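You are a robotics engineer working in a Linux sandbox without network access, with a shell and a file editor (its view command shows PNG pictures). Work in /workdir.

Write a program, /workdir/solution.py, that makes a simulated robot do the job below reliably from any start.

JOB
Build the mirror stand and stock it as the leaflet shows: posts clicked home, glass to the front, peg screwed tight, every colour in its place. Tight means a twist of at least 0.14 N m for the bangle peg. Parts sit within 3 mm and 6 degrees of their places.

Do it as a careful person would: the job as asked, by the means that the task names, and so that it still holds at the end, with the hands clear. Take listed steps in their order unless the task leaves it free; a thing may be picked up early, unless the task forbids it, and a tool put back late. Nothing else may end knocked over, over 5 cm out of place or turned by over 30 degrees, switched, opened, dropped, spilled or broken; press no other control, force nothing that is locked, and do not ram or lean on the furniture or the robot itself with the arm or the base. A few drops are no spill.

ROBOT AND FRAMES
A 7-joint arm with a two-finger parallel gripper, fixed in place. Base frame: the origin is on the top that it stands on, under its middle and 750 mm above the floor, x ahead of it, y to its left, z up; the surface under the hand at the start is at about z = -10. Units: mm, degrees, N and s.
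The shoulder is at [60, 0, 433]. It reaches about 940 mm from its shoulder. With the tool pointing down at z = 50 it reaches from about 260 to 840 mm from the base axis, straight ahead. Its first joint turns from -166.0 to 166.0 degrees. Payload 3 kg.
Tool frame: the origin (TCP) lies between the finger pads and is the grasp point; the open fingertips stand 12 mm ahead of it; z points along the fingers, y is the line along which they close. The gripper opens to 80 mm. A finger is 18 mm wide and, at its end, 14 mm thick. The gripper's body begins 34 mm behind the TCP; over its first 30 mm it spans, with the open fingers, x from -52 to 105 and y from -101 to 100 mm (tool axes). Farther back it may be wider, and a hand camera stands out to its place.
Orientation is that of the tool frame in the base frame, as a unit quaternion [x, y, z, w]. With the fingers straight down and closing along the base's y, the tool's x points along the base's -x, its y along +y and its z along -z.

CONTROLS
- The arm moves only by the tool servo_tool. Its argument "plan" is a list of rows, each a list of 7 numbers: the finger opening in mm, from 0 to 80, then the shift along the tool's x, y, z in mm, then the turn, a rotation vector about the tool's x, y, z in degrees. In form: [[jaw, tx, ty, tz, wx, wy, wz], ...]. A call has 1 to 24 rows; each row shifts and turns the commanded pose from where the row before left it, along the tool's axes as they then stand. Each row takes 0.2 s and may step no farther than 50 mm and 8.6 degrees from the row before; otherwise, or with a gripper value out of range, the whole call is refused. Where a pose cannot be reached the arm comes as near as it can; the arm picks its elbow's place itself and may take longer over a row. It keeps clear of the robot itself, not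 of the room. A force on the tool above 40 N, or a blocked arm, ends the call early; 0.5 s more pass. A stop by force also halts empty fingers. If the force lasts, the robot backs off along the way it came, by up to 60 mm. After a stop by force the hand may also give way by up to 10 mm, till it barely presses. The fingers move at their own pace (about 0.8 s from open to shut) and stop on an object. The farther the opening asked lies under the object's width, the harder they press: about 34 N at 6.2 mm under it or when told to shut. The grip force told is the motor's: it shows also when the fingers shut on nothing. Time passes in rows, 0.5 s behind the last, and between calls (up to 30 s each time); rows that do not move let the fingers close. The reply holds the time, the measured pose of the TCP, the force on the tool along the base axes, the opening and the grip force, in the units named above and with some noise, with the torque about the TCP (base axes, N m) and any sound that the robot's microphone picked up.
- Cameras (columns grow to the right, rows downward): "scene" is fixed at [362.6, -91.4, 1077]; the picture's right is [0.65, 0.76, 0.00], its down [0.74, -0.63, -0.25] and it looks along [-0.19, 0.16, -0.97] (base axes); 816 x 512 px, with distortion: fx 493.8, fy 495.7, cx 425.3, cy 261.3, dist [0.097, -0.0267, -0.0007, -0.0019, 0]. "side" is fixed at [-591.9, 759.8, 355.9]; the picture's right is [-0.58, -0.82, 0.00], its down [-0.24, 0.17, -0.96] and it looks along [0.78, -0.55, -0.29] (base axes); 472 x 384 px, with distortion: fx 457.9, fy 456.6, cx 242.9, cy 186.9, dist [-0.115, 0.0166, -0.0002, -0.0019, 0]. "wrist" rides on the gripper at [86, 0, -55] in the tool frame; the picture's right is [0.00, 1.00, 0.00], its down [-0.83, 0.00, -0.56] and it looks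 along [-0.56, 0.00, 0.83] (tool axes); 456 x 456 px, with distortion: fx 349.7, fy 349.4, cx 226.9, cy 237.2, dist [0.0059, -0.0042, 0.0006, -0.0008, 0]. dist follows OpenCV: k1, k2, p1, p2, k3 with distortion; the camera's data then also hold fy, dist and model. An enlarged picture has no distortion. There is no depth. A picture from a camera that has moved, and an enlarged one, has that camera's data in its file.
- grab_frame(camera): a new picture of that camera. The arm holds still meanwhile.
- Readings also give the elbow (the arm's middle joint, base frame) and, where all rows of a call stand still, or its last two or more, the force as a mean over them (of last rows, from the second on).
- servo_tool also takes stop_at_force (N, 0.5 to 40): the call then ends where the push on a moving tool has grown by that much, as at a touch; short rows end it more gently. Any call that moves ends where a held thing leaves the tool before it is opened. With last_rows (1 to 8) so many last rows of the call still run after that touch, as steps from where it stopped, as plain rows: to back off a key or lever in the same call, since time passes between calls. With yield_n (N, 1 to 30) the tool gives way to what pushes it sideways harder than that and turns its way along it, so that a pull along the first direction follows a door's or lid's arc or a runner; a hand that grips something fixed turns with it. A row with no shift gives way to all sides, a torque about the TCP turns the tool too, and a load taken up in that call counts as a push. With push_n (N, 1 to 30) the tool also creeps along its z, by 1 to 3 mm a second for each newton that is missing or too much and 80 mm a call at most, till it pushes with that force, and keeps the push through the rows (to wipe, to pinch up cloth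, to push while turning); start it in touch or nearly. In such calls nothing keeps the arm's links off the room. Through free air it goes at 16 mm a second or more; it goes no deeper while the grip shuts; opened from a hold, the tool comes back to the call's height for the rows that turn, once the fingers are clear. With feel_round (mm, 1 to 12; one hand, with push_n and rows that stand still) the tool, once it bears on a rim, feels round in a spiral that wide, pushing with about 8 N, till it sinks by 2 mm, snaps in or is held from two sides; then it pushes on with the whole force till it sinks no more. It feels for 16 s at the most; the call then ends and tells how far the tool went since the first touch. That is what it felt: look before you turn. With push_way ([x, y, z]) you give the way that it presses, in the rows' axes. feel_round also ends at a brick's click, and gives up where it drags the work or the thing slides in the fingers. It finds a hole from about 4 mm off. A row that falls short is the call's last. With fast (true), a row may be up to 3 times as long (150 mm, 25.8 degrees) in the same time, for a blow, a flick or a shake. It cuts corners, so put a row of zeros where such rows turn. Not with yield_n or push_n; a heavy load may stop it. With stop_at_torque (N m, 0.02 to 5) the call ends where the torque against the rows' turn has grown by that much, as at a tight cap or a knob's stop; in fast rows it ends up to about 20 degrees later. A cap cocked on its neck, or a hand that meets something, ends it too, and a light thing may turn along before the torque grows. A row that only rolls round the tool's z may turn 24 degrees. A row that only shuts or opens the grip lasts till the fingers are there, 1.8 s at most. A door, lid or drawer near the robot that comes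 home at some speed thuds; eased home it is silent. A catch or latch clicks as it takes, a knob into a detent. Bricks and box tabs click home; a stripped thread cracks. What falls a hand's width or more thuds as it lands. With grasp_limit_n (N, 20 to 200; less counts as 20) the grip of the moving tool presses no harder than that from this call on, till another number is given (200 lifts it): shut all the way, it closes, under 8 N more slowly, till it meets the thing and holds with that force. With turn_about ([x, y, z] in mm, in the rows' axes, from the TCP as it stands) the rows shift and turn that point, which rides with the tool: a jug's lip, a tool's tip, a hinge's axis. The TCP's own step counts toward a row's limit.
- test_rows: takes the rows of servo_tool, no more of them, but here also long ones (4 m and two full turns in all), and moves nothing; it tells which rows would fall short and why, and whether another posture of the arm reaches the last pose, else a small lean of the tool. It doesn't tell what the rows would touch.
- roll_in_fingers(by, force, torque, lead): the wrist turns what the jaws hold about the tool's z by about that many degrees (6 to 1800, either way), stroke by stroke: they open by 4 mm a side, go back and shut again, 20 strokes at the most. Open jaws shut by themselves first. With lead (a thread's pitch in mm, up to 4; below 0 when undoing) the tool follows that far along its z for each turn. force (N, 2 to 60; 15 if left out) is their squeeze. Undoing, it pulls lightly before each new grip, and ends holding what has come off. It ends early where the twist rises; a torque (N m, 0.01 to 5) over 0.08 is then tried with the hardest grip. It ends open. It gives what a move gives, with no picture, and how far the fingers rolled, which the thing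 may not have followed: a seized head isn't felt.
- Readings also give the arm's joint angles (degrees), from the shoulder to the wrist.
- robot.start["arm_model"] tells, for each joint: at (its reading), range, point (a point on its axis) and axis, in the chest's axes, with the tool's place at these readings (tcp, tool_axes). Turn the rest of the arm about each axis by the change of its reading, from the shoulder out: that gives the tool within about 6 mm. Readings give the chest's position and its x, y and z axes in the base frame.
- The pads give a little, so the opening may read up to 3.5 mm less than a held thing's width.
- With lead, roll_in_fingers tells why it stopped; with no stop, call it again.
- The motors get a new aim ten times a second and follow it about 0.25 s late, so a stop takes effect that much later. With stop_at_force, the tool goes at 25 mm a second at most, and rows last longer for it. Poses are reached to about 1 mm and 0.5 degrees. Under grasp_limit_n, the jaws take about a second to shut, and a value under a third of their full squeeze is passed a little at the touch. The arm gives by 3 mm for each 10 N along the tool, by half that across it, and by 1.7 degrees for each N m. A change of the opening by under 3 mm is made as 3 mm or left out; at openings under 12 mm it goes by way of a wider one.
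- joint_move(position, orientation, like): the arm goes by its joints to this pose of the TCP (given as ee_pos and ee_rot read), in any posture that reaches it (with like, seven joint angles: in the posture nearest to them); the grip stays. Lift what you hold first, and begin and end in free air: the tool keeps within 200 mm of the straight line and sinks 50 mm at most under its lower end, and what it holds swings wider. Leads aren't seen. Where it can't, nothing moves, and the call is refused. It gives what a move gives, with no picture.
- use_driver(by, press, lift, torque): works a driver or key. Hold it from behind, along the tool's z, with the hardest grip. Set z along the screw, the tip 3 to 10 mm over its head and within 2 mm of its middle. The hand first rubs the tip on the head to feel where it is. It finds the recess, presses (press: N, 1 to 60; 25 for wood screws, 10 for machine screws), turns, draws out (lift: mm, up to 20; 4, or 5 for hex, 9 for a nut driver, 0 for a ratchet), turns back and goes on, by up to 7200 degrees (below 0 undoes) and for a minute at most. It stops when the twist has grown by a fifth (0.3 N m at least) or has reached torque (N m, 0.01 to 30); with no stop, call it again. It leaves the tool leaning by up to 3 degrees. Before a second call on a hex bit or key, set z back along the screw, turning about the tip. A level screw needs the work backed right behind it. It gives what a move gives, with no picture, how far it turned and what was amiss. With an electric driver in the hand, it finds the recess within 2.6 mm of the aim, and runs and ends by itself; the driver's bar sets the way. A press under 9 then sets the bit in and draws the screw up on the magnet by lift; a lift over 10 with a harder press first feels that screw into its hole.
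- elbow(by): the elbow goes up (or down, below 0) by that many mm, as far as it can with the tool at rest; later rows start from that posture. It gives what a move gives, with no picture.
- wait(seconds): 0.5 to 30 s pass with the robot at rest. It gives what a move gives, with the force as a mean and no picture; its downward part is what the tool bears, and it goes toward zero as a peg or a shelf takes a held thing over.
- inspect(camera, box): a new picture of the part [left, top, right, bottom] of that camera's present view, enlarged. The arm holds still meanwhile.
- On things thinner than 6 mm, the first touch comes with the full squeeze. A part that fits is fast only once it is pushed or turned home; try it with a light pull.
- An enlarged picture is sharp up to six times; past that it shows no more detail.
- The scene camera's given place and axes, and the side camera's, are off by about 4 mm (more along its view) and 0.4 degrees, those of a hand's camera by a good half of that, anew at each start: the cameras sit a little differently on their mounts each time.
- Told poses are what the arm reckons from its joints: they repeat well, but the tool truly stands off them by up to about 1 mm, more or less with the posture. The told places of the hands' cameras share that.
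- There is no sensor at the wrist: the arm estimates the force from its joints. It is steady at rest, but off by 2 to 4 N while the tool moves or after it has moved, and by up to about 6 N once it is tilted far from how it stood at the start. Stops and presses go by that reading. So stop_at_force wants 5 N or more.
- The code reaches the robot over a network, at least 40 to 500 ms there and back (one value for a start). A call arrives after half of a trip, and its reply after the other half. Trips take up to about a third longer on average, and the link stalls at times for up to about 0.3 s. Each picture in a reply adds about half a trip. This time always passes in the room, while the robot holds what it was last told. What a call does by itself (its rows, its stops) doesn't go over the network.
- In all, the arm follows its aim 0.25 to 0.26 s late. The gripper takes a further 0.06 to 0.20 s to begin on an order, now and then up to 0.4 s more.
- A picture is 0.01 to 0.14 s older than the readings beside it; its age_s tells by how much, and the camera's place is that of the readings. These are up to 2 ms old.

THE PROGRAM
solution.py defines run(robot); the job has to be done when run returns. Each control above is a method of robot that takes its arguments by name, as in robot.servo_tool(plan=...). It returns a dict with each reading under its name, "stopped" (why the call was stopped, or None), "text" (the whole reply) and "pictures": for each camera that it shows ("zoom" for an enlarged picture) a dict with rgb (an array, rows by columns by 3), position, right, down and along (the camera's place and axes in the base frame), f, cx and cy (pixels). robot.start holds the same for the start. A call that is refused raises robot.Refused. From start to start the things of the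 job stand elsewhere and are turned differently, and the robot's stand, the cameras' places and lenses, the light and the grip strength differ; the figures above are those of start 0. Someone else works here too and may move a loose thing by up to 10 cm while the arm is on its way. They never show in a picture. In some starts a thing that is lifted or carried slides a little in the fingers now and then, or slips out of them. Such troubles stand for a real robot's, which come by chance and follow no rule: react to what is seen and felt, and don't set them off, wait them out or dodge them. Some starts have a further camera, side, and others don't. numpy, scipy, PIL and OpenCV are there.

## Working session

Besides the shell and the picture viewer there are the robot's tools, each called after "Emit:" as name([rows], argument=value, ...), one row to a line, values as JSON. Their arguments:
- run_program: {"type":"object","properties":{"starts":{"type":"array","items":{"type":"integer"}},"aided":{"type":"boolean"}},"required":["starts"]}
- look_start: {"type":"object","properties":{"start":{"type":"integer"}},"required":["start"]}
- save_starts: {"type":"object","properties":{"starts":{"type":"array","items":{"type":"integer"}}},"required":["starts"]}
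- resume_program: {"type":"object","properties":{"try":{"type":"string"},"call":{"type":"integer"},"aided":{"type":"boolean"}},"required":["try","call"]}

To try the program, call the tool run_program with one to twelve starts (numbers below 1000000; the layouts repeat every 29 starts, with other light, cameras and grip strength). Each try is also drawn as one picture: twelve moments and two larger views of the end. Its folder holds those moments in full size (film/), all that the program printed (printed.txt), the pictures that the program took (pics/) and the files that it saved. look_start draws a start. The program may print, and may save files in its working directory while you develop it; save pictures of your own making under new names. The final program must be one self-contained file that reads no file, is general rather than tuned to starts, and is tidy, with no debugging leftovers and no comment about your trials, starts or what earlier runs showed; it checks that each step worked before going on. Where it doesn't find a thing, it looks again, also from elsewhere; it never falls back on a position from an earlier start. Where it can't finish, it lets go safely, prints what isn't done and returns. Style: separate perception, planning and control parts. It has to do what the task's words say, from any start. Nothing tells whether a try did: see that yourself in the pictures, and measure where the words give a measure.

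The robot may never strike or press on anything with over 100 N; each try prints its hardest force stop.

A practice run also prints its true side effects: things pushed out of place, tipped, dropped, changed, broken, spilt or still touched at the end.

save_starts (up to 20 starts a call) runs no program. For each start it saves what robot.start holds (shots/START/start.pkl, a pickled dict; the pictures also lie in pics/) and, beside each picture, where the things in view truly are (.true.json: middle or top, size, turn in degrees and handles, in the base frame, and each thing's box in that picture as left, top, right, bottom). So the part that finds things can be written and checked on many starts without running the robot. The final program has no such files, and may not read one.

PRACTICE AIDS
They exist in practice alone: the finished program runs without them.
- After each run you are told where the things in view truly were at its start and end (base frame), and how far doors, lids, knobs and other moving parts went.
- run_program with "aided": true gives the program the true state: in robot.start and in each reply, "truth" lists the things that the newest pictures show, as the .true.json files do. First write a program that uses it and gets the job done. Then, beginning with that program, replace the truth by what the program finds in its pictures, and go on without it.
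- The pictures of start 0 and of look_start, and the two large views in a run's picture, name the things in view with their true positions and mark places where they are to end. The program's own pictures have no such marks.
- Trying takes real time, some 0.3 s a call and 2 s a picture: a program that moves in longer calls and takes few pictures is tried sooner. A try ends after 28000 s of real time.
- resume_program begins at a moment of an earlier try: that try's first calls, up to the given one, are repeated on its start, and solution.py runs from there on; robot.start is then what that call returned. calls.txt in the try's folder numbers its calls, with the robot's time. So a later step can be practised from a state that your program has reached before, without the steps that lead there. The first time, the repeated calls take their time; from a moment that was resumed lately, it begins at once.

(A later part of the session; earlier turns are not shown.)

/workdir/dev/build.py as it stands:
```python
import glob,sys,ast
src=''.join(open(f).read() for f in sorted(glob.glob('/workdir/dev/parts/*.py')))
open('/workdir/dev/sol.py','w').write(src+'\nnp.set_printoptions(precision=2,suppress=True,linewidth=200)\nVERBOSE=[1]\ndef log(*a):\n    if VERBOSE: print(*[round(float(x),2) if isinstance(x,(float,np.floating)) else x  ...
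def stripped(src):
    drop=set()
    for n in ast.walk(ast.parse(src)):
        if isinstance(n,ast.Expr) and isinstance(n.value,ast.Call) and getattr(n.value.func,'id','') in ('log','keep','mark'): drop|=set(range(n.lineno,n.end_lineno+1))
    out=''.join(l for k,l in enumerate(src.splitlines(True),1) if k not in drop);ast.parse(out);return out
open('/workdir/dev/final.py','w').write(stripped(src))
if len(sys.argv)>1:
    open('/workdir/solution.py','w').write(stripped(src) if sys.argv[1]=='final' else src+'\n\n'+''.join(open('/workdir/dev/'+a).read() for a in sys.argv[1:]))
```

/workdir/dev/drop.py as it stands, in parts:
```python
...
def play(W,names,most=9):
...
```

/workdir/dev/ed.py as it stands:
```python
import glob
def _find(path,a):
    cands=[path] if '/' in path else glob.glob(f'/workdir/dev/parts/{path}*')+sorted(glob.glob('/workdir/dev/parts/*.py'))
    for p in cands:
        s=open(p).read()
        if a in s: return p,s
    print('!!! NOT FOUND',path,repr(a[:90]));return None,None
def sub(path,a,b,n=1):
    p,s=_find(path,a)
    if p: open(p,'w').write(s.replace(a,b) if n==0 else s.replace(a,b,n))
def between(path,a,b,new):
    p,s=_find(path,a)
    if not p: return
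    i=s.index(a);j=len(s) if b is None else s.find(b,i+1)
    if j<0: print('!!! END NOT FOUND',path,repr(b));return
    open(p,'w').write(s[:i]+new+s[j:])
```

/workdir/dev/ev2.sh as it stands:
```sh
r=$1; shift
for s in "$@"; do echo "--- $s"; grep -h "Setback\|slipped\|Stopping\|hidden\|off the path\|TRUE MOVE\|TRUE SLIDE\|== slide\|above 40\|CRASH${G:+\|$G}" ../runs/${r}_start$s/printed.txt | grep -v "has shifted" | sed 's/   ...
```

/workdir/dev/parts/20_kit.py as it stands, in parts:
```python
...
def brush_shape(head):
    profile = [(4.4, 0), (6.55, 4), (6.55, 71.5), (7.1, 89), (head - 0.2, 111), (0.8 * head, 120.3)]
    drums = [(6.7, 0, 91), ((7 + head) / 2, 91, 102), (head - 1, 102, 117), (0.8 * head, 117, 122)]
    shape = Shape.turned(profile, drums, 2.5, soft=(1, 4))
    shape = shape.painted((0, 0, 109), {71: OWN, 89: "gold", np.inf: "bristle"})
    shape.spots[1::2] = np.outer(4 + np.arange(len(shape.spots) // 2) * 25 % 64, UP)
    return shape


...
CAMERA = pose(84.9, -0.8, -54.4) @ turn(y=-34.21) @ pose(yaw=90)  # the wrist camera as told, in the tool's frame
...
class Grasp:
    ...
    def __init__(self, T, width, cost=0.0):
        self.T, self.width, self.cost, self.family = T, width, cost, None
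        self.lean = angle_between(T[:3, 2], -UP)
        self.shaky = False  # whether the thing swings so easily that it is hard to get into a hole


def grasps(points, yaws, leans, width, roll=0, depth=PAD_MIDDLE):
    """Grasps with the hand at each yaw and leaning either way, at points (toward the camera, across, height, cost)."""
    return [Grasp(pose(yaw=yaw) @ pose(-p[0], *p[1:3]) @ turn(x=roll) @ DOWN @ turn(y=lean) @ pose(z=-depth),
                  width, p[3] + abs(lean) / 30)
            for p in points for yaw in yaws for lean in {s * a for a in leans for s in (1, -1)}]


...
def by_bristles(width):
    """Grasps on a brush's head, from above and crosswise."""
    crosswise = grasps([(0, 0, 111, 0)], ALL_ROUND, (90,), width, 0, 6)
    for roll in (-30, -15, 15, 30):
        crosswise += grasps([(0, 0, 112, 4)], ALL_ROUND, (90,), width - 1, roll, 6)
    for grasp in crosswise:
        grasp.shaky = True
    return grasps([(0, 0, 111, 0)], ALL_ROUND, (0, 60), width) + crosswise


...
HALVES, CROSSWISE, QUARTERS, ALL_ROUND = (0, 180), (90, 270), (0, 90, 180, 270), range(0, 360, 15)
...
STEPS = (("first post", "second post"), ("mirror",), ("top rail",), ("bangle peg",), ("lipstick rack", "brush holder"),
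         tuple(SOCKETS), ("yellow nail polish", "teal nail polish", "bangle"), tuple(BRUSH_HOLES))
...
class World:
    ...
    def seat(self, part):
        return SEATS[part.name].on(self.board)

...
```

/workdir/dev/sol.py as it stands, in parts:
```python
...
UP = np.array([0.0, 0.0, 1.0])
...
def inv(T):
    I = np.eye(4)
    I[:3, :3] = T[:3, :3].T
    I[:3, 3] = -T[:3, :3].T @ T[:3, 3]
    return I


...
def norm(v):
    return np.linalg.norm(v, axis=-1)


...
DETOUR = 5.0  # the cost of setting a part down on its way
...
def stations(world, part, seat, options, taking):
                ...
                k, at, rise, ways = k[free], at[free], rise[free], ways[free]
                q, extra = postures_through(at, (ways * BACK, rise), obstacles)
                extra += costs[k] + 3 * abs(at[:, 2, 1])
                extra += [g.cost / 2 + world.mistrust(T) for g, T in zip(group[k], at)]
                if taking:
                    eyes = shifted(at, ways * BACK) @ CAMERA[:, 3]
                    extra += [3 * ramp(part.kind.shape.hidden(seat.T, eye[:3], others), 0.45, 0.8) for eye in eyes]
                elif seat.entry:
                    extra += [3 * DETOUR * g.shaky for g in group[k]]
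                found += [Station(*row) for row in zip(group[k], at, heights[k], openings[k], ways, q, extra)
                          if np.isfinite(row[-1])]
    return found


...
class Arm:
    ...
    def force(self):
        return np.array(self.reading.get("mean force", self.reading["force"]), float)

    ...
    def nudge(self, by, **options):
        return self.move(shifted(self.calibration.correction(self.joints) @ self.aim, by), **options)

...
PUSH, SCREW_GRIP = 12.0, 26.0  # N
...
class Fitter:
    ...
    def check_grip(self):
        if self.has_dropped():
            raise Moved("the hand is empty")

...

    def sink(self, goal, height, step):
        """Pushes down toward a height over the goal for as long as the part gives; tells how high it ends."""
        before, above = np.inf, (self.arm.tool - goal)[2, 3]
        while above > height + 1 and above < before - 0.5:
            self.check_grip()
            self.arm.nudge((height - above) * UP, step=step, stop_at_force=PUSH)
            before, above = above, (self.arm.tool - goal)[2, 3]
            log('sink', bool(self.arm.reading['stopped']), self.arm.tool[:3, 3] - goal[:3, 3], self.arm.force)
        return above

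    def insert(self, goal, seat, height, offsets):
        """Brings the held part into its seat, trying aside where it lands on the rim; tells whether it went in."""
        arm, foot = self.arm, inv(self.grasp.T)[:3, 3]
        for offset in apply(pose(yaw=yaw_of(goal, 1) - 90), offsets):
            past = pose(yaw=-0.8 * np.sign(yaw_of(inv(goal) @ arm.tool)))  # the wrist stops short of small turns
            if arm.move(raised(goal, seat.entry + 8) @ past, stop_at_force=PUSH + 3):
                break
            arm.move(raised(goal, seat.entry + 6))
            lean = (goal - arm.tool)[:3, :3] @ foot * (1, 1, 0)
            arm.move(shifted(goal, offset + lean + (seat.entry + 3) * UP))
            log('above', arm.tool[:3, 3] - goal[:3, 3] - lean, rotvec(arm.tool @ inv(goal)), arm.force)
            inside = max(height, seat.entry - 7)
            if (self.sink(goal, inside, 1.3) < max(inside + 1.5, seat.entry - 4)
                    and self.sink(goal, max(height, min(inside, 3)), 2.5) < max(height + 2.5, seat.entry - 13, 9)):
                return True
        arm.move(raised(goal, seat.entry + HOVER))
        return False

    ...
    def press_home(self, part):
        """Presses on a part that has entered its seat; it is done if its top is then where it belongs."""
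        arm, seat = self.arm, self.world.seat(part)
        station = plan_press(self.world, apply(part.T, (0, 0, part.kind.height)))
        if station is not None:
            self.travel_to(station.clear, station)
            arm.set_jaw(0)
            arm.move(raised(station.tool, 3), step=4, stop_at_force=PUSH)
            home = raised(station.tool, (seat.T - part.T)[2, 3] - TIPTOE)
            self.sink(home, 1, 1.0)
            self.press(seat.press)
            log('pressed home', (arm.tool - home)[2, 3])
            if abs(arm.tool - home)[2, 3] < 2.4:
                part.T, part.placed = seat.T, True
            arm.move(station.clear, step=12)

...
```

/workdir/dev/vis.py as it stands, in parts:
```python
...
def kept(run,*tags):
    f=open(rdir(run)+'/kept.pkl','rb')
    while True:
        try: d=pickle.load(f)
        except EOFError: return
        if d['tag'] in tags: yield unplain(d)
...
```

```bash
cd /workdir/dev && cp -r parts parts_072 && sed -n 388,402p parts/20_kit.py && python3 - <<'EOF'
from ed import *
sub('20','(6.55, 4), (6.55, 71.5), (7.1, 89), (head - 0.2, 111), (0.8 * head, 120.3)]','(6.48, 4), (6.42, 71.5), (7.1, 89.6), (head - 0.2, 111.3), (0.8 * head, 120.3)]')
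sub('20','self.shaky = False  # whether the thing swings so easily that it is hard to get into a hole','self.unsure = 0  # grows as it gets harder to tell where the foot is, and so to get it into a hole')
sub('20','''    for grasp in crosswise:
        grasp.shaky = True
    return grasps([(0, 0, 111, 0)], ALL_ROUND, (0, 60), width) + crosswise
''','''    found = grasps([(0, 0, 111, 0)], ALL_ROUND, (0, 60), width) + crosswise
    for grasp in found:  # the brush swings easily if held crosswise, and a camera beside the handle misses the foot
        grasp.unsure = (grasp in crosswise) + 2 * ((grasp.T @ CAMERA)[2, 3] < 90)
    return found
''')
sub('52','3 * DETOUR * g.shaky','3 * DETOUR * g.unsure')
sub('64','''    def sink(self, goal, height, step):''','''    def sink(self, goal, seat, height, step):''')
sub('64','''        while above > height + 1 and above < before - 0.5:
            self.check_grip()
            self.arm.nudge((height - above) * UP, step=step, stop_at_force=PUSH)
            before, above = above, (self.arm.tool - goal)[2, 3]
''','''        limit = max(self.arm.force[2], 0) + seat.press + 8
        while height + 1 < above < before - 0.5 and self.arm.force[2] < limit:
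            self.check_grip()
            self.arm.nudge((height - above) * UP, step=step, stop_at_force=PUSH)
            before, above = above, (self.arm.tool - goal)[2, 3]
''')
sub('64','''        arm, foot = self.arm, inv(self.grasp.T)[:3, 3]
''','''        arm, foot, width = self.arm, inv(self.grasp.T)[:3, 3], self.arm.width
''')
sub('64','''            if (self.sink(goal, inside, 1.3) < max(inside + 1.5, seat.entry - 4)
                    and self.sink(goal, max(height, min(inside, 3)), 2.5) < max(height + 2.5, seat.entry - 13, 9)):
                return True
''','''            deep = max(height, min(inside, 3))
            entered = (self.sink(goal, seat, inside, 1.3) < max(inside + 1.5, seat.entry - 4)
                       and self.sink(goal, seat, deep, 2.5) < max(height + 2.5, seat.entry - 13, 9))
            if abs(arm.width - width) > 5:  # the part has given way between the fingers
                break
            if entered:
                return True
''')
sub('64','self.sink(home, 1, 1.0)','self.sink(home, seat, 1, 1.0)')
EOF
grep -n "shaky\|self.sink(" parts/*; python3 build.py; cat > t328h.py <<'EOF'
from drop import *
B=pickle.load(open('heldb.pkl','rb'));todo={}
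for run,d in B:
    if (inv(d['T0'])@CAMERA)[2,3]<90 and inv(d['T0'])[2,3]>95: todo.setdefault(run,d['n'])
for run,n in list(todo.items())[int(sys.argv[1])::2]:
    key=f"{int(run[:3])}.{run.split('start')[1]}"
    m=[m for m in kept(key,'mark') if m['n']<n][-1];t0=time.time()
    print(run,play(m['world'],STEPS[-1]),round(time.time()-t0),flush=True)
EOF
(timeout 560 python3 t328h.py 0 > /tmp/a0 2>&1 & timeout 560 python3 t328h.py 1 > /tmp/a1 2>&1; wait); cat /tmp/a0 /tmp/a1
```

```text
SEATS = {  # in the board's frame
    "first post": Seat(pose(*MORTISES[1], 0.5 - TENON), TENON, press=30),
    "second post": Seat(pose(*MORTISES[0], 0.5 - TENON), TENON, press=30),
    "mirror": Seat(pose(0, 55, 0.5), POST_TOP - TENON, press=12),
    "top rail": Seat(pose(0, 55, POST_TOP - TENON), PIN_TOP - POST_TOP, press=20),
    "bangle peg": Seat(pose(*STUD, STUD_COLLAR), STUD_HEIGHT - STUD_COLLAR, threaded=True),
    "brush holder": Seat(pose(*HOLDER_POCKET, -POCKET_DEPTH), POCKET_DEPTH, 6),
    "lipstick rack": Seat(pose(*RACK_POCKET, -POCKET_DEPTH), POCKET_DEPTH, 9),
    **{name: Seat(pose(*RACK_POCKET) @ pose(x, 0, 28 - POCKET_DEPTH - SOCKET_DEPTH), SOCKET_DEPTH, 17)
       for name, x in SOCKETS.items()},
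    **{name: Seat(pose(*xy, -POCKET_DEPTH), POCKET_DEPTH, 6) for name, xy in WELLS.items()},
    "bangle": Seat(pose(*STUD), 52, 12),
    **{name: Seat(pose(*HOLDER_POCKET) @ pose(0, y, 45 - POCKET_DEPTH - BRUSH_HOLE_DEPTH), BRUSH_HOLE_DEPTH, 26)
       for name, y in BRUSH_HOLES.items()}}
STEPS = (("first post", "second post"), ("mirror",), ("top rail",), ("bangle peg",), ("lipstick rack", "brush holder"),
parts/64_hand.py:155:            entered = (self.sink(goal, seat, inside, 1.3) < max(inside + 1.5, seat.entry - 4)
parts/64_hand.py:156:                       and self.sink(goal, seat, deep, 2.5) < max(height + 2.5, seat.entry - 13, 9))
parts/64_hand.py:217:            self.sink(home, seat, 1, 1.0)
060_start237 (True, ['lay:blabr']) 7
062_start246 (True, []) 5
062_start251 (True, ['lay:blabr', 'bla8/l90']) 6
068_start254 (True, ['bla9/l60']) 7
069_start270 (True, ['bla10/l60']) 9
070_start266 (True, ['up:blabr']) 6
071_start279 (True, ['up:blabr']) 10
071_start292 (True, ['lay:blabr']) 5
060_start244 (True, []) 7
062_start250 (True, ['up:blabr']) 12
068_start252 (True, ['lay:blabr']) 5
068_start263 (True, ['lay:blabr']) 6
069_start273 (True, []) 7
070_start283 (True, ['bla9/l90']) 7
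071_start289 (True, []) 2
073_start328 (True, ['bla9/l60']) 7
```

```bash
cd /workdir/dev && python3 - <<'EOF'
from ed import *
between('20','def by_bristles(width):','class Kind:','''def by_bristles(width):
    """Grasps on a brush's head, from above and from the side."""
    sideways = grasps([(0, 0, 111, 0)], ALL_ROUND, (60,), width)
    sideways += grasps([(0, 0, 111, 0)], ALL_ROUND, (90,), width, 0, 6)
    for roll in (-30, -15, 15, 30):
        sideways += grasps([(0, 0, 112, 4)], ALL_ROUND, (90,), width - 1, roll, 6)
    for grasp in sideways:  # the brush swings easily, and a camera beside its handle or over its head misses the foot
        eye = (grasp.T @ CAMERA)[:3, 3]
        grasp.unsure = 2 if eye[2] < 90 or norm(eye[:2]) < 20 else 1
    return grasps([(0, 0, 111, 0)], ALL_ROUND, (0,), width) + sideways


''')
EOF
sed -n 274,292p parts/20_kit.py; python3 build.py; (timeout 560 python3 t328h.py 0 > /tmp/a0 2>&1 & timeout 560 python3 t328h.py 1 > /tmp/a1 2>&1; wait); cat /tmp/a0 /tmp/a1
```

```text
def by_bristles(width):
    """Grasps on a brush's head, from above and from the side."""
    sideways = grasps([(0, 0, 111, 0)], ALL_ROUND, (60,), width)
    sideways += grasps([(0, 0, 111, 0)], ALL_ROUND, (90,), width, 0, 6)
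    for roll in (-30, -15, 15, 30):
        sideways += grasps([(0, 0, 112, 4)], ALL_ROUND, (90,), width - 1, roll, 6)
    for grasp in sideways:  # the brush swings easily, and a camera beside its handle or over its head misses the foot
        eye = (grasp.T @ CAMERA)[:3, 3]
        grasp.unsure = 2 if eye[2] < 90 or norm(eye[:2]) < 20 else 1
    return grasps([(0, 0, 111, 0)], ALL_ROUND, (0,), width) + sideways


class Kind:
    """A sort of loose part.  Its frame lies in the middle of its foot as it stands in place.

    It looks the same after a turn by symmetry (0: round), comes to rest in one of the attitudes
    on a level top, and sits as deep as stand in its holder on the tray.
060_start237 (True, ['lay:blabr']) 6
062_start246 (True, []) 4
062_start251 (True, ['lay:blabr', 'bla8/l90']) 5
068_start254 (True, ['bla10/l90']) 8
069_start270 (True, ['up:blabr']) 11
070_start266 (True, ['up:blabr']) 6
071_start279 (True, ['up:blabr']) 10
071_start292 (True, ['lay:blabr']) 5
060_start244 (True, []) 7
062_start250 (True, ['up:blabr']) 10
068_start252 (True, ['lay:blabr']) 4
068_start263 (True, ['lay:blabr']) 5
069_start273 (True, []) 7
070_start283 (True, ['bla9/l90']) 8
071_start289 (True, []) 2
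073_start328 (True, ['up:blabr']) 11
```

```bash
cd /workdir/dev && python3 build.py dev.py
```

```text
(no output)
```

Emit:
run_program(starts=[328,254,270,250,246,273,283,244], aided=true)

```text
start 328: the program ran to its end; ended at 1236 s after 680 calls; force stops 0; side effects: none; picture: runs/074_start328/film.png
truly, at the start (base frame, mm): mirror middle [789.0, 404.0, 59.0], turned -124.0 degrees; top rail middle [636.0, 507.0, 11.0], turned -124.0 degrees; bangle middle [357.0, -144.0, 5.0], turned -128.0 degrees; lipstick rack middle [229.0, 168.0, 5.0], turned 0.0 degrees; brush holder middle [226.0, -60.0, 19.0], turned -128.0 degrees; red lipstick middle [307.0, -22.0, 33.0], turned -128.0 degrees; pink lipstick middle [363.0, 49.0, 33.0], turned -128.0 degrees; orange lipstick middle [318.0, -88.0, 33.0], turned -128.0 degrees; purple lipstick middle [314.0, 24.0, 33.0], turned 95.0 degrees; teal nail polish middle [401.0, 0.0, 30.0], turned -128.0 degrees; yellow nail polish middle [374.0, -71.0, 30.0], turned 78.0 degrees; black powder brush middle [290.0, -139.0, 7.0], turned 119.0 degrees; white blusher brush middle [418.0, -84.0, 58.0], turned -128.0 degrees; grooved post middle [740.0, 510.0, 71.0], turned -124.0 degrees; grooved post middle [706.0, 460.0, 71.0], turned -124.0 degrees; bangle peg middle [667.0, 402.0, 23.0], turned 56.0 degrees
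truly, at the end (base frame, mm): mirror middle [588.0, 158.0, 75.0], turned -129.0 degrees; top rail middle [588.0, 157.0, 144.0], turned -129.0 degrees; bangle middle [447.0, 109.0, 21.0], turned -107.0 degrees; lipstick rack middle [537.0, 239.0, 15.0], turned 51.0 degrees; brush holder middle [612.0, 311.0, 23.0], turned 51.0 degrees; red lipstick middle [568.0, 278.0, 41.0], turned -39.0 degrees; pink lipstick middle [548.0, 252.0, 41.0], turned -39.0 degrees; orange lipstick middle [527.0, 226.0, 41.0], turned -39.0 degrees; purple lipstick middle [506.0, 200.0, 41.0], turned 141.0 degrees; teal nail polish middle [469.0, 173.0, 34.0], turned -64.0 degrees; yellow nail polish middle [507.0, 143.0, 34.0], turned -25.0 degrees; black powder brush middle [629.0, 298.0, 66.0], turned 85.0 degrees; white blusher brush middle [597.0, 323.0, 66.0], turned -115.0 degrees; grooved post middle [643.0, 226.0, 75.0], turned -129.0 degrees; grooved post middle [533.0, 88.0, 75.0], turned -129.0 degrees; bangle peg middle [447.0, 109.0, 39.0], turned 16.0 degrees
                                                                                                                                                                                                                                                                                                                                                                                                                                                                                                                                                                                                                                                                                                                                                                                                                                                                                                                                                                                                                                                                                                                                                                                                                                                                                                                                                                              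                                                                                                                                                                                                                                                                                                                                                                                                                                                                                                                                                                                                                                                                                                                                                                                                                                                                                                                                                                                                                                                                                                                                                                                                     
open: [] 1514 s

start 254: the program ran to its end; ended at 1782 s after 998 calls; force stops 0; side effects: none; picture: runs/074_start254/film.png
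truly, at the start (base frame, mm): mirror middle [387.0, 265.0, 61.0], turned -95.0 degrees; top rail middle [202.0, 282.0, 13.0], turned -95.0 degrees; bangle middle [344.0, -442.0, 7.0], turned -99.0 degrees; lipstick rack middle [86.0, -276.0, 7.0], turned 33.0 degrees; brush holder middle [189.0, -433.0, 22.0], turned -99.0 degrees; red lipstick middle [270.0, -446.0, 35.0], turned 9.0 degrees; pink lipstick middle [254.0, -271.0, 35.0], turned -99.0 degrees; orange lipstick middle [425.0, -360.0, 29.0], turned -99.0 degrees; purple lipstick middle [247.0, -316.0, 35.0], turned -99.0 degrees; teal nail polish middle [316.0, -306.0, 32.0], turned 35.0 degrees; yellow nail polish middle [302.0, -354.0, 32.0], turned -99.0 degrees; black powder brush middle [409.0, -280.0, 11.0], turned 50.0 degrees; white blusher brush middle [367.0, -359.0, 61.0], turned -99.0 degrees; grooved post middle [292.0, 334.0, 73.0], turned -95.0 degrees; grooved post middle [287.0, 274.0, 73.0], turned -95.0 degrees; bangle peg middle [281.0, 204.0, 25.0], turned 85.0 degrees
truly, at the end (base frame, mm): mirror middle [400.0, -44.0, 77.0], turned -95.0 degrees; top rail middle [400.0, -44.0, 146.0], turned 85.0 degrees; bangle middle [310.0, -161.0, 23.0], turned 16.0 degrees; lipstick rack middle [314.0, -4.0, 17.0], turned -95.0 degrees; brush holder middle [337.0, 98.0, 26.0], turned -95.0 degrees; red lipstick middle [318.0, 45.0, 43.0], turned -95.0 degrees; pink lipstick middle [315.0, 13.0, 43.0], turned 174.0 degrees; orange lipstick middle [312.0, -20.0, 43.0], turned 175.0 degrees; purple lipstick middle [309.0, -53.0, 43.0], turned -5.0 degrees; teal nail polish middle [293.0, -96.0, 36.0], turned -30.0 degrees; yellow nail polish middle [340.0, -100.0, 36.0], turned -149.0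 degrees; black powder brush middle [357.0, 96.0, 69.0], turned 21.0 degrees; white blusher brush middle [317.0, 100.0, 69.0], turned 67.0 degrees; grooved post middle [409.0, 44.0, 77.0], turned -95.0 degrees; grooved post middle [392.0, -131.0, 77.0], turned -96.0 degrees; bangle peg middle [309.0, -161.0, 41.0], turned -56.0 degrees
                                                                                                                                                                                                                                                                                                                                                                                                                                                                                                                                                                                                                                                                                                                                                                                                                                                                                                                                                                                                                                                                                                                                                                                                                                                                                                                                                                                                                                                                                                                                                                                                                                                                                                                                                                                                                                                                                                                                                                                                                                                                                                                                              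                                                                                                                                                                                                                                                                                                                                                                                                                                     
open: [] 2166 s

start 270: the program ran to its end; ended at 1283 s after 639 calls; force stops 0; side effects: none; picture: runs/074_start270/film.png
truly, at the start (base frame, mm): mirror middle [844.0, -273.0, 63.0], turned -169.0 degrees; top rail middle [808.0, -91.0, 15.0], turned -169.0 degrees; bangle middle [150.0, -354.0, 9.0], turned -173.0 degrees; lipstick rack middle [281.0, -43.0, 9.0], turned -45.0 degrees; brush holder middle [118.0, -202.0, 23.0], turned -173.0 degrees; red lipstick middle [202.0, -233.0, 37.0], turned -173.0 degrees; pink lipstick middle [291.0, -222.0, 37.0], turned -173.0 degrees; orange lipstick middle [163.0, -288.0, 37.0], turned -173.0 degrees; purple lipstick middle [239.0, -205.0, 37.0], turned 50.0 degrees; teal nail polish middle [283.0, -284.0, 34.0], turned -173.0 degrees; yellow nail polish middle [214.0, -315.0, 34.0], turned 33.0 degrees; black powder brush middle [106.0, -303.0, 12.0], turned 74.0 degrees; white blusher brush middle [236.0, -355.0, 62.0], turned -173.0 degrees; grooved post middle [883.0, -163.0, 75.0], turned -169.0 degrees; grooved post middle [824.0, -175.0, 75.0], turned -169.0 degrees; bangle peg middle [756.0, -188.0, 27.0], turned 11.0 degrees
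truly, at the end (base frame, mm): mirror middle [526.0, -306.0, 79.0], turned -174.0 degrees; top rail middle [527.0, -306.0, 148.0], turned -174.0 degrees; bangle middle [393.0, -240.0, 25.0], turned -137.0 degrees; lipstick rack middle [548.0, -213.0, 19.0], turned 6.0 degrees; brush holder middle [652.0, -214.0, 27.0], turned -173.0 degrees; red lipstick middle [598.0, -208.0, 45.0], turned -84.0 degrees; pink lipstick middle [565.0, -211.0, 45.0], turned 6.0 degrees; orange lipstick middle [532.0, -214.0, 45.0], turned -84.0 degrees; purple lipstick middle [499.0, -218.0, 45.0], turned -172.0 degrees; teal nail polish middle [454.0, -211.0, 38.0], turned 119.0 degrees; yellow nail polish middle [459.0, -258.0, 38.0], turned -51.0 degrees; black powder brush middle [655.0, -235.0, 70.0], turned -38.0 degrees; white blusher brush middle [650.0, -195.0, 70.0], turned -128.0 degrees; grooved post middle [439.0, -316.0, 79.0], turned -174.0 degrees; grooved post middle [614.0, -296.0, 79.0], turned -173.0 degrees; bangle peg middle [393.0, -240.0, 43.0], turned -70.0 degrees
                                                                                                                                                                                                                                                                                                                                                                                                                                                                                                                                                                                                                                                                                                                                                                                                                                                                                                                                                                                                                                                                                                                                                                                                                                                                                                                                                           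                                                                                                                                                                                                                                                                                                                                                                                                                                                                                                                                                                                                                                                                                                                                                                                                                                                                                                                                                                                                                                                                                                                                                                                                                        
open: [] 1488 s

start 250: the program ran to its end; ended at 1221 s after 673 calls; force stops 0; side effects: none; picture: runs/074_start250/film.png
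truly, at the start (base frame, mm): mirror middle [844.0, -319.0, 63.0], turned -172.0 degrees; top rail middle [817.0, -136.0, 15.0], turned -172.0 degrees; bangle middle [138.0, -351.0, 9.0], turned -177.0 degrees; lipstick rack middle [293.0, -6.0, 9.0], turned -11.0 degrees; brush holder middle [114.0, -197.0, 24.0], turned -177.0 degrees; red lipstick middle [117.0, -294.0, 37.0], turned 10.0 degrees; pink lipstick middle [262.0, -217.0, 37.0], turned -128.0 degrees; orange lipstick middle [154.0, -285.0, 37.0], turned -177.0 degrees; purple lipstick middle [208.0, -246.0, 37.0], turned 73.0 degrees; teal nail polish middle [292.0, -260.0, 34.0], turned -157.0 degrees; yellow nail polish middle [214.0, -292.0, 34.0], turned -177.0 degrees; black powder brush middle [249.0, -439.0, 6.0], turned 69.0 degrees; white blusher brush middle [223.0, -356.0, 63.0], turned -177.0 degrees; grooved post middle [889.0, -211.0, 75.0], turned -172.0 degrees; grooved post middle [829.0, -220.0, 75.0], turned -172.0 degrees; bangle peg middle [760.0, -230.0, 27.0], turned 8.0 degrees
truly, at the end (base frame, mm): mirror middle [515.0, -327.0, 79.0], turned -177.0 degrees; top rail middle [516.0, -326.0, 148.0], turned -177.0 degrees; bangle middle [137.0, -351.0, 9.0], turned -177.0 degrees; lipstick rack middle [544.0, -235.0, 19.0], turned 3.0 degrees; brush holder middle [647.0, -243.0, 28.0], turned -177.0 degrees; red lipstick middle [128.0, -356.0, 22.0], turned 28.0 degrees; pink lipstick middle [262.0, -217.0, 37.0], turned -128.0 degrees; orange lipstick middle [154.0, -285.0, 37.0], turned -177.0 degrees; purple lipstick middle [208.0, -246.0, 37.0], turned 73.0 degrees; teal nail polish middle [292.0, -260.0, 34.0], turned -157.0 degrees; yellow nail polish middle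 [214.0, -292.0, 34.0], turned -177.0 degrees; black powder brush middle [249.0, -439.0, 6.0], turned 69.0 degrees; white blusher brush middle [223.0, -356.0, 63.0], turned -177.0 degrees; grooved post middle [604.0, -322.0, 79.0], turned -177.0 degrees; grooved post middle [428.0, -331.0, 79.0], turned -178.0 degrees; bangle peg middle [387.0, -253.0, 43.0], turned -107.0 degrees
                                                                                                                                                                                                                                                                                                                                                                                                                                                                                                                                                                                                                                                                                                                                                                                                                                                                                                                                                                                                                                                                                                                                                                                                                                                                                                                                                                                                                                                                                                                                                                                                                                                                                                                                                                                                                                                                                                                                                                                                                                                                                                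                                                                                                                                                                                                                                                                                                                                                                                                                                 
open: ['red lipstick', 'pink lipstick', 'orange lipstick'] 1415 s

start 246: the program ran to its end; ended at 1869 s after 897 calls; force stops 0; side effects: none; picture: runs/074_start246/film.png
truly, at the start (base frame, mm): mirror middle [419.0, -49.0, 60.0], turned -87.0 degrees; top rail middle [234.0, -57.0, 12.0], turned -87.0 degrees; bangle middle [437.0, -794.0, 6.0], turned -93.0 degrees; lipstick rack middle [265.0, -689.0, 12.0], turned -93.0 degrees; brush holder middle [156.0, -668.0, 14.0], turned 111.0 degrees; red lipstick middle [367.0, -806.0, 34.0], turned 10.0 degrees; pink lipstick middle [331.0, -633.0, 34.0], turned -93.0 degrees; orange lipstick middle [345.0, -750.0, 34.0], turned 21.0 degrees; purple lipstick middle [328.0, -678.0, 34.0], turned -93.0 degrees; teal nail polish middle [390.0, -651.0, 31.0], turned -93.0 degrees; yellow nail polish middle [316.0, -809.0, 31.0], turned -53.0 degrees; black powder brush middle [437.0, -644.0, 59.0], turned 128.0 degrees; white blusher brush middle [451.0, -710.0, 59.0], turned -93.0 degrees; grooved post middle [316.0, 6.0, 72.0], turned -87.0 degrees; grooved post middle [319.0, -54.0, 72.0], turned -87.0 degrees; bangle peg middle [322.0, -124.0, 24.0], turned 93.0 degrees
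truly, at the end (base frame, mm): mirror middle [412.0, -401.0, 76.0], turned -88.0 degrees; top rail middle [413.0, -401.0, 145.0], turned 91.0 degrees; bangle middle [337.0, -528.0, 22.0], turned 59.0 degrees; lipstick rack middle [322.0, -372.0, 16.0], turned -88.0 degrees; brush holder middle [332.0, -269.0, 24.0], turned -88.0 degrees; red lipstick middle [320.0, -323.0, 42.0], turned 92.0 degrees; pink lipstick middle [321.0, -356.0, 42.0], turned -88.0 degrees; orange lipstick middle [322.0, -388.0, 42.0], turned 92.0 degrees; purple lipstick middle [323.0, -421.0, 42.0], turned -88.0 degrees; teal nail polish middle [312.0, -466.0, 35.0], turned 87.0 degrees; yellow nail polish middle [359.0, -465.0, 35.0], turned 33.0 degrees; black powder brush middle [353.0, -268.0, 67.0], turned -9.0 degrees; white blusher brush middle [312.0, -270.0, 67.0], turned -55.0 degrees; grooved post middle [415.0, -489.0, 76.0], turned -89.0 degrees; grooved post middle [410.0, -313.0, 76.0], turned -88.0 degrees; bangle peg middle [337.0, -528.0, 40.0], turned 129.0 degrees
                                                                                                                                                                                                                                                                                                                                                                                                                                                                                                                                                                                                                                                                                                                                                                                                                                                                                                                                                                                                                                                                                                                                                                                                                                                                                                                                                                      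                                                                                                                                                                                                                                                                                                                                                                                                                                                                                                                                                                                                                                                                                                                                                                                                                                                                                                                                                                                                                                                                                                                                                                                                             
open: [] 2357 s

start 273: the program ran to its end; ended at 1837 s after 1019 calls; force stops 0; side effects: none; picture: runs/074_start273/film.png
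truly, at the start (base frame, mm): mirror middle [550.0, 66.0, 63.0], turned -125.0 degrees; top rail middle [398.0, 172.0, 15.0], turned -125.0 degrees; bangle middle [89.0, -472.0, 9.0], turned 56.0 degrees; lipstick rack middle [-1.0, -297.0, 15.0], turned -130.0 degrees; brush holder middle [-55.0, -396.0, 24.0], turned -130.0 degrees; red lipstick middle [27.0, -360.0, 37.0], turned -130.0 degrees; pink lipstick middle [85.0, -291.0, 37.0], turned -130.0 degrees; orange lipstick middle [114.0, -544.0, 31.0], turned 43.0 degrees; purple lipstick middle [56.0, -326.0, 37.0], turned -130.0 degrees; teal nail polish middle [-3.0, -456.0, 34.0], turned -138.0 degrees; yellow nail polish middle [58.0, -391.0, 34.0], turned 53.0 degrees; black powder brush middle [213.0, -451.0, 7.0], turned -23.0 degrees; white blusher brush middle [136.0, -425.0, 63.0], turned -130.0 degrees; grooved post middle [502.0, 173.0, 75.0], turned -125.0 degrees; grooved post middle [468.0, 123.0, 75.0], turned -125.0 degrees; bangle peg middle [405.0, 61.0, 21.0], turned -57.0 degrees
truly, at the end (base frame, mm): mirror middle [337.0, -208.0, 79.0], turned -130.0 degrees; top rail middle [338.0, -208.0, 148.0], turned -130.0 degrees; bangle middle [196.0, -252.0, 25.0], turned 30.0 degrees; lipstick rack middle [290.0, -126.0, 19.0], turned -130.0 degrees; brush holder middle [367.0, -56.0, 28.0], turned 50.0 degrees; red lipstick middle [322.0, -88.0, 45.0], turned -40.0 degrees; pink lipstick middle [301.0, -113.0, 45.0], turned -40.0 degrees; orange lipstick middle [279.0, -138.0, 45.0], turned 50.0 degrees; purple lipstick middle [258.0, -163.0, 45.0], turned -130.0 degrees; teal nail polish middle [220.0, -189.0, 38.0], turned 166.0 degrees; yellow nail polish middle [256.0, -220.0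, 38.0], turned 31.0 degrees; black powder brush middle [383.0, -69.0, 71.0], turned -51.0 degrees; white blusher brush middle [352.0, -42.0, 71.0], turned -69.0 degrees; grooved post middle [395.0, -141.0, 79.0], turned -130.0 degrees; grooved post middle [281.0, -275.0, 79.0], turned -130.0 degrees; bangle peg middle [196.0, -252.0, 43.0], turned -92.0 degrees
                                                                                                                                                                                                                                                                                                                                                                                                                                                                                                                                                                                                                                                                                                                                                                                                                                                                                                                                                                                                                                                                                                                                                                                                                                                                                                                                                                                                                                                                                                                                                                                                                                                                                                                                                                                                                                                                                                                                                                                                                                                                                                                   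                                                                                                                                                                                                                                                                                                                                                                                                                                                                
open: [] 2012 s

start 283: the program ran to its end; ended at 1106 s after 684 calls; force stops 0; side effects: none; picture: runs/074_start283/film.png
truly, at the start (base frame, mm): mirror middle [387.0, 265.0, 68.0], turned -95.0 degrees; top rail middle [202.0, 282.0, 20.0], turned -95.0 degrees; bangle middle [344.0, -442.0, 14.0], turned -99.0 degrees; lipstick rack middle [86.0, -276.0, 14.0], turned 33.0 degrees; brush holder middle [189.0, -433.0, 28.0], turned -99.0 degrees; red lipstick middle [270.0, -446.0, 42.0], turned 9.0 degrees; pink lipstick middle [254.0, -271.0, 42.0], turned -99.0 degrees; orange lipstick middle [425.0, -360.0, 36.0], turned -99.0 degrees; purple lipstick middle [247.0, -316.0, 42.0], turned -99.0 degrees; teal nail polish middle [317.0, -306.0, 39.0], turned 35.0 degrees; yellow nail polish middle [302.0, -354.0, 39.0], turned -99.0 degrees; black powder brush middle [409.0, -280.0, 17.0], turned 50.0 degrees; white blusher brush middle [367.0, -359.0, 67.0], turned -99.0 degrees; grooved post middle [292.0, 334.0, 80.0], turned -95.0 degrees; grooved post middle [287.0, 274.0, 80.0], turned -95.0 degrees; bangle peg middle [281.0, 204.0, 32.0], turned 85.0 degrees
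truly, at the end (base frame, mm): mirror middle [399.0, -43.0, 84.0], turned -95.0 degrees; top rail middle [400.0, -42.0, 153.0], turned 85.0 degrees; bangle middle [309.0, -160.0, 30.0], turned 16.0 degrees; lipstick rack middle [312.0, -2.0, 24.0], turned -95.0 degrees; brush holder middle [334.0, 99.0, 32.0], turned -95.0 degrees; red lipstick middle [317.0, 47.0, 50.0], turned 85.0 degrees; pink lipstick middle [314.0, 14.0, 50.0], turned 175.0 degrees; orange lipstick middle [310.0, -19.0, 50.0], turned -95.0 degrees; purple lipstick middle [308.0, -51.0, 50.0], turned 175.0 degrees; teal nail polish middle [292.0, -95.0, 43.0], turned 76.0 degrees; yellow nail polish middle [339.0, -99.0, 43.0], turned -149.0 degrees; black powder brush middle [354.0, 98.0, 75.0], turned -56.0 degrees; white blusher brush middle [314.0, 101.0, 75.0], turned 68.0 degrees; grooved post middle [407.0, 46.0, 84.0], turned -95.0 degrees; grooved post middle [392.0, -130.0, 84.0], turned -95.0 degrees; bangle peg middle [309.0, -160.0, 48.0], turned 36.0 degrees
                                                                                                                                                                                                                                                                                                                                                                                                                                                                                                                                                                                                                                                                                                                                                                                                                                                                                                                                                                                                                                                                                                                                                                                                                                                                                                                                                                                       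                                                                                                                                                                                                                                                                                                                                                                                                                                                                                                                                                                                                                                                                                                                                                                                                                                                                                                                                                                                                                                                                                                                                                                                            
open: [] 1442 s

start 244: the program ran to its end; ended at 1480 s after 744 calls; force stops 0; side effects: none; picture: runs/074_start244/film.png
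truly, at the start (base frame, mm): mirror middle [550.0, 66.0, 61.0], turned -125.0 degrees; top rail middle [398.0, 172.0, 13.0], turned -125.0 degrees; bangle middle [89.0, -472.0, 7.0], turned 56.0 degrees; lipstick rack middle [-1.0, -297.0, 13.0], turned -130.0 degrees; brush holder middle [-55.0, -396.0, 21.0], turned -130.0 degrees; red lipstick middle [27.0, -360.0, 35.0], turned -130.0 degrees; pink lipstick middle [85.0, -291.0, 35.0], turned -130.0 degrees; orange lipstick middle [114.0, -544.0, 29.0], turned 43.0 degrees; purple lipstick middle [56.0, -326.0, 35.0], turned -130.0 degrees; teal nail polish middle [-3.0, -456.0, 32.0], turned -138.0 degrees; yellow nail polish middle [58.0, -391.0, 32.0], turned 53.0 degrees; black powder brush middle [213.0, -451.0, 4.0], turned -23.0 degrees; white blusher brush middle [136.0, -425.0, 60.0], turned -130.0 degrees; grooved post middle [502.0, 173.0, 73.0], turned -125.0 degrees; grooved post middle [468.0, 123.0, 73.0], turned -125.0 degrees; bangle peg middle [405.0, 61.0, 19.0], turned -57.0 degrees
truly, at the end (base frame, mm): mirror middle [340.0, -209.0, 77.0], turned -130.0 degrees; top rail middle [339.0, -209.0, 146.0], turned -130.0 degrees; bangle middle [197.0, -255.0, 23.0], turned 1.0 degrees; lipstick rack middle [291.0, -127.0, 17.0], turned -130.0 degrees; brush holder middle [367.0, -57.0, 25.0], turned 50.0 degrees; red lipstick middle [322.0, -90.0, 43.0], turned -39.0 degrees; pink lipstick middle [301.0, -115.0, 43.0], turned -40.0 degrees; orange lipstick middle [280.0, -140.0, 43.0], turned 50.0 degrees; purple lipstick middle [259.0, -165.0, 43.0], turned -129.0 degrees; teal nail polish middle [221.0, -191.0, 36.0], turned -178.0 degrees; yellow nail polish middle [257.0, -222.0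, 36.0], turned 29.0 degrees; black powder brush middle [383.0, -70.0, 68.0], turned -51.0 degrees; white blusher brush middle [352.0, -43.0, 68.0], turned -11.0 degrees; grooved post middle [396.0, -142.0, 77.0], turned -130.0 degrees; grooved post middle [283.0, -277.0, 77.0], turned -130.0 degrees; bangle peg middle [198.0, -254.0, 41.0], turned -177.0 degrees
                                                                                                                                                                                                                                                                                                                                                                                                                                                                                                                                                                                                                                                                                                                                                                                                                                                                                                                                                                                                                                                                                                                                                                                                                                                                                                                                                                                                                                                                                                                                                                                                                                                                                                                                                                                                                                                                                                                                                                                                                                                                                                                  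                                                                                                                                                                                                                                                                                                                                                                                                                                                                 
open: [] 1733 s
```

```bash
cd /workdir/dev && cp final_072.py ../solution.py; N=22 W=110 G="== red" bash ev2.sh 074 250; for s in 328 254 270 246 273 283 244; do N=40 W=84 G="== black" bash ev2.sh 074 $s | grep -v "TRUE SLIDE" | head -12; done
```

```text
--- 250
[330] == red lipstick 0.47 0.06 lean 0.0 [ 0. 0. 53.] h 0.0 [-80.76 33.01 3.06 163.33 5.96 -16.37 87.94] [-23.
Setback: the arm was stopped on its way
The red lipstick has slipped out of the hand.
[514] == red lipstick 0.08 0.06 lean 0.0 [ 0. 0. 53.] h 0.0 [-79.82 33.04 -0.03 153.96 0. -6.97 -19.07] [-23.6
Setback: the red lipstick is not where it was
Stopping: the red lipstick is not to be found
--- 328
Setback: the arm was stopped on its way
The yellow nail polish has slipped out of the hand.
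[608] == black powder brush 2.49 3.06 lean 90.0 [-3. 0. 52.] h 14.0 [ 9.17 44.75 -18
[641] == black powder brush 0.07 0.06 lean 0.0 [ 0. 0. 114.] h 0.0 [-14.16 20.67 0.4
--- 254
Setback: the arm was stopped on its way
The orange lipstick has slipped out of the hand.
[502] TRUE MOVE black powder brush [409, -280, 11] [412, -277, 11] 91 tcp [247.1, -3
Setback: the arm was stopped on its way
The orange lipstick has slipped out of the hand.
Setback: the arm was stopped on its way
The orange lipstick has slipped out of the hand.
[787] == black powder brush 4.1 4.52 lean 90.0 [-7. 0. 74.] h 12.0 [ -50.08 44.26 5.
[833] TRUE MOVE white blusher brush [316, 99, 69] [317, 111, 71] 12 tcp [360.1, 159,
Setback: the black powder brush is not in its place
[857] == black powder brush 0.59 1.1 lean 0.0 [ 0. 0. 114.] h 0.0 [ 30.02 15.08 -11.
--- 270
Setback: the arm was stopped on its way
The lipstick rack has slipped out of the hand.
[567] == black powder brush 2.08 3.05 lean 90.0 [-3. 0. 52.] h 14.0 [-83.49 42.39 2.
[599] == black powder brush 0.07 0.06 lean 0.0 [ 0. 0. 114.] h 0.0 [-64.35 21.39 0.2
--- 246
[623] == black powder brush 1.25 1.06 lean 60.0 [ -2.51 -0.67 112.5 ] h 0.0 [ -84.38
[651] == slide [ 359.93 -724.53 -1.93] [-61.08 22.23 0. ]
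[661] TRUE MOVE bangle [437, -794, 6] [404, -781, 6] 0 tcp [420.2, -641.7, 25.6]
[662] TRUE MOVE bangle [404, -781, 6] [376, -772, 6] 0 tcp [392, -632.4, 25.6]
[703] == black powder brush 0.67 1.65 lean 90.0 [-2.9 -0.78 80. ] h 0.0 [ -79.91 50.
[744] == slide [ 232.64 -358.94 -1.87] [-20.98 -0.95 0. ]
[756] TRUE MOVE white blusher brush [236, -422, 1] [222, -421, 1] 88 tcp [238.8, -46
[778] == slide [ 224.58 -358.73 -2.16] [-20.97 1.04 0. ]
[789] TRUE MOVE white blusher brush [222, -421, 1] [211, -420, 1] 88 tcp [219.3, -46
--- 273
Setback: the arm was stopped on its way
The bangle peg has slipped out of the hand.
[311] off the path [-90.1 61.5 47.8 163.1 146.7 51.3 -59.2]
[315] off the path [-90.1 62.7 44.9 162.3 157.7 45.7 -67.3]
[319] off the path [-89.8 62.6 45. 162.2 158.1 45.6 -67.2]
[323] off the path [-89.9 62.7 44.8 162.1 157.3 45.4 -67. ]
[326] off the path [-89.9 62.6 44.9 162.1 157.3 45.4 -66.9]
Setback: the arm does not reach there
[357] off the path [-84.8 56.7 47.4 163.9 147.5 55.8 -54. ]
[361] off the path [-90.1 62.9 44.8 162.1 157.1 45.4 -67.1]
[365] off the path [-89.9 62.6 44.9 162.2 157.2 45.5 -66.7]
--- 283
[432] off the path [-28.5 -6.9 -3. 174.8 12.1 -6.3 -96.5]
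[496] TRUE MOVE black powder brush [409, -280, 17] [412, -277, 17] 91 tcp [248.4, -3
[624] == black powder brush 3.31 4.63 lean 90.0 [-7. 0. 74.] h 12.0 [ -47.55 42.46 4
[630] == black powder brush 3.94 4.63 lean 90.0 [-7. 0. 74.] h 12.0 [ -51.62 43.05 6
--- 244
[169] TRUE MOVE top rail [398, 172, 13] [393, 173, 13] 0 tcp [541, 55.8, 102.7]
[699] == black powder brush 0.79 2.18 lean 90.0 [-3. 0. 80.] h 0.0 [ -70.99 46.96 -4
```

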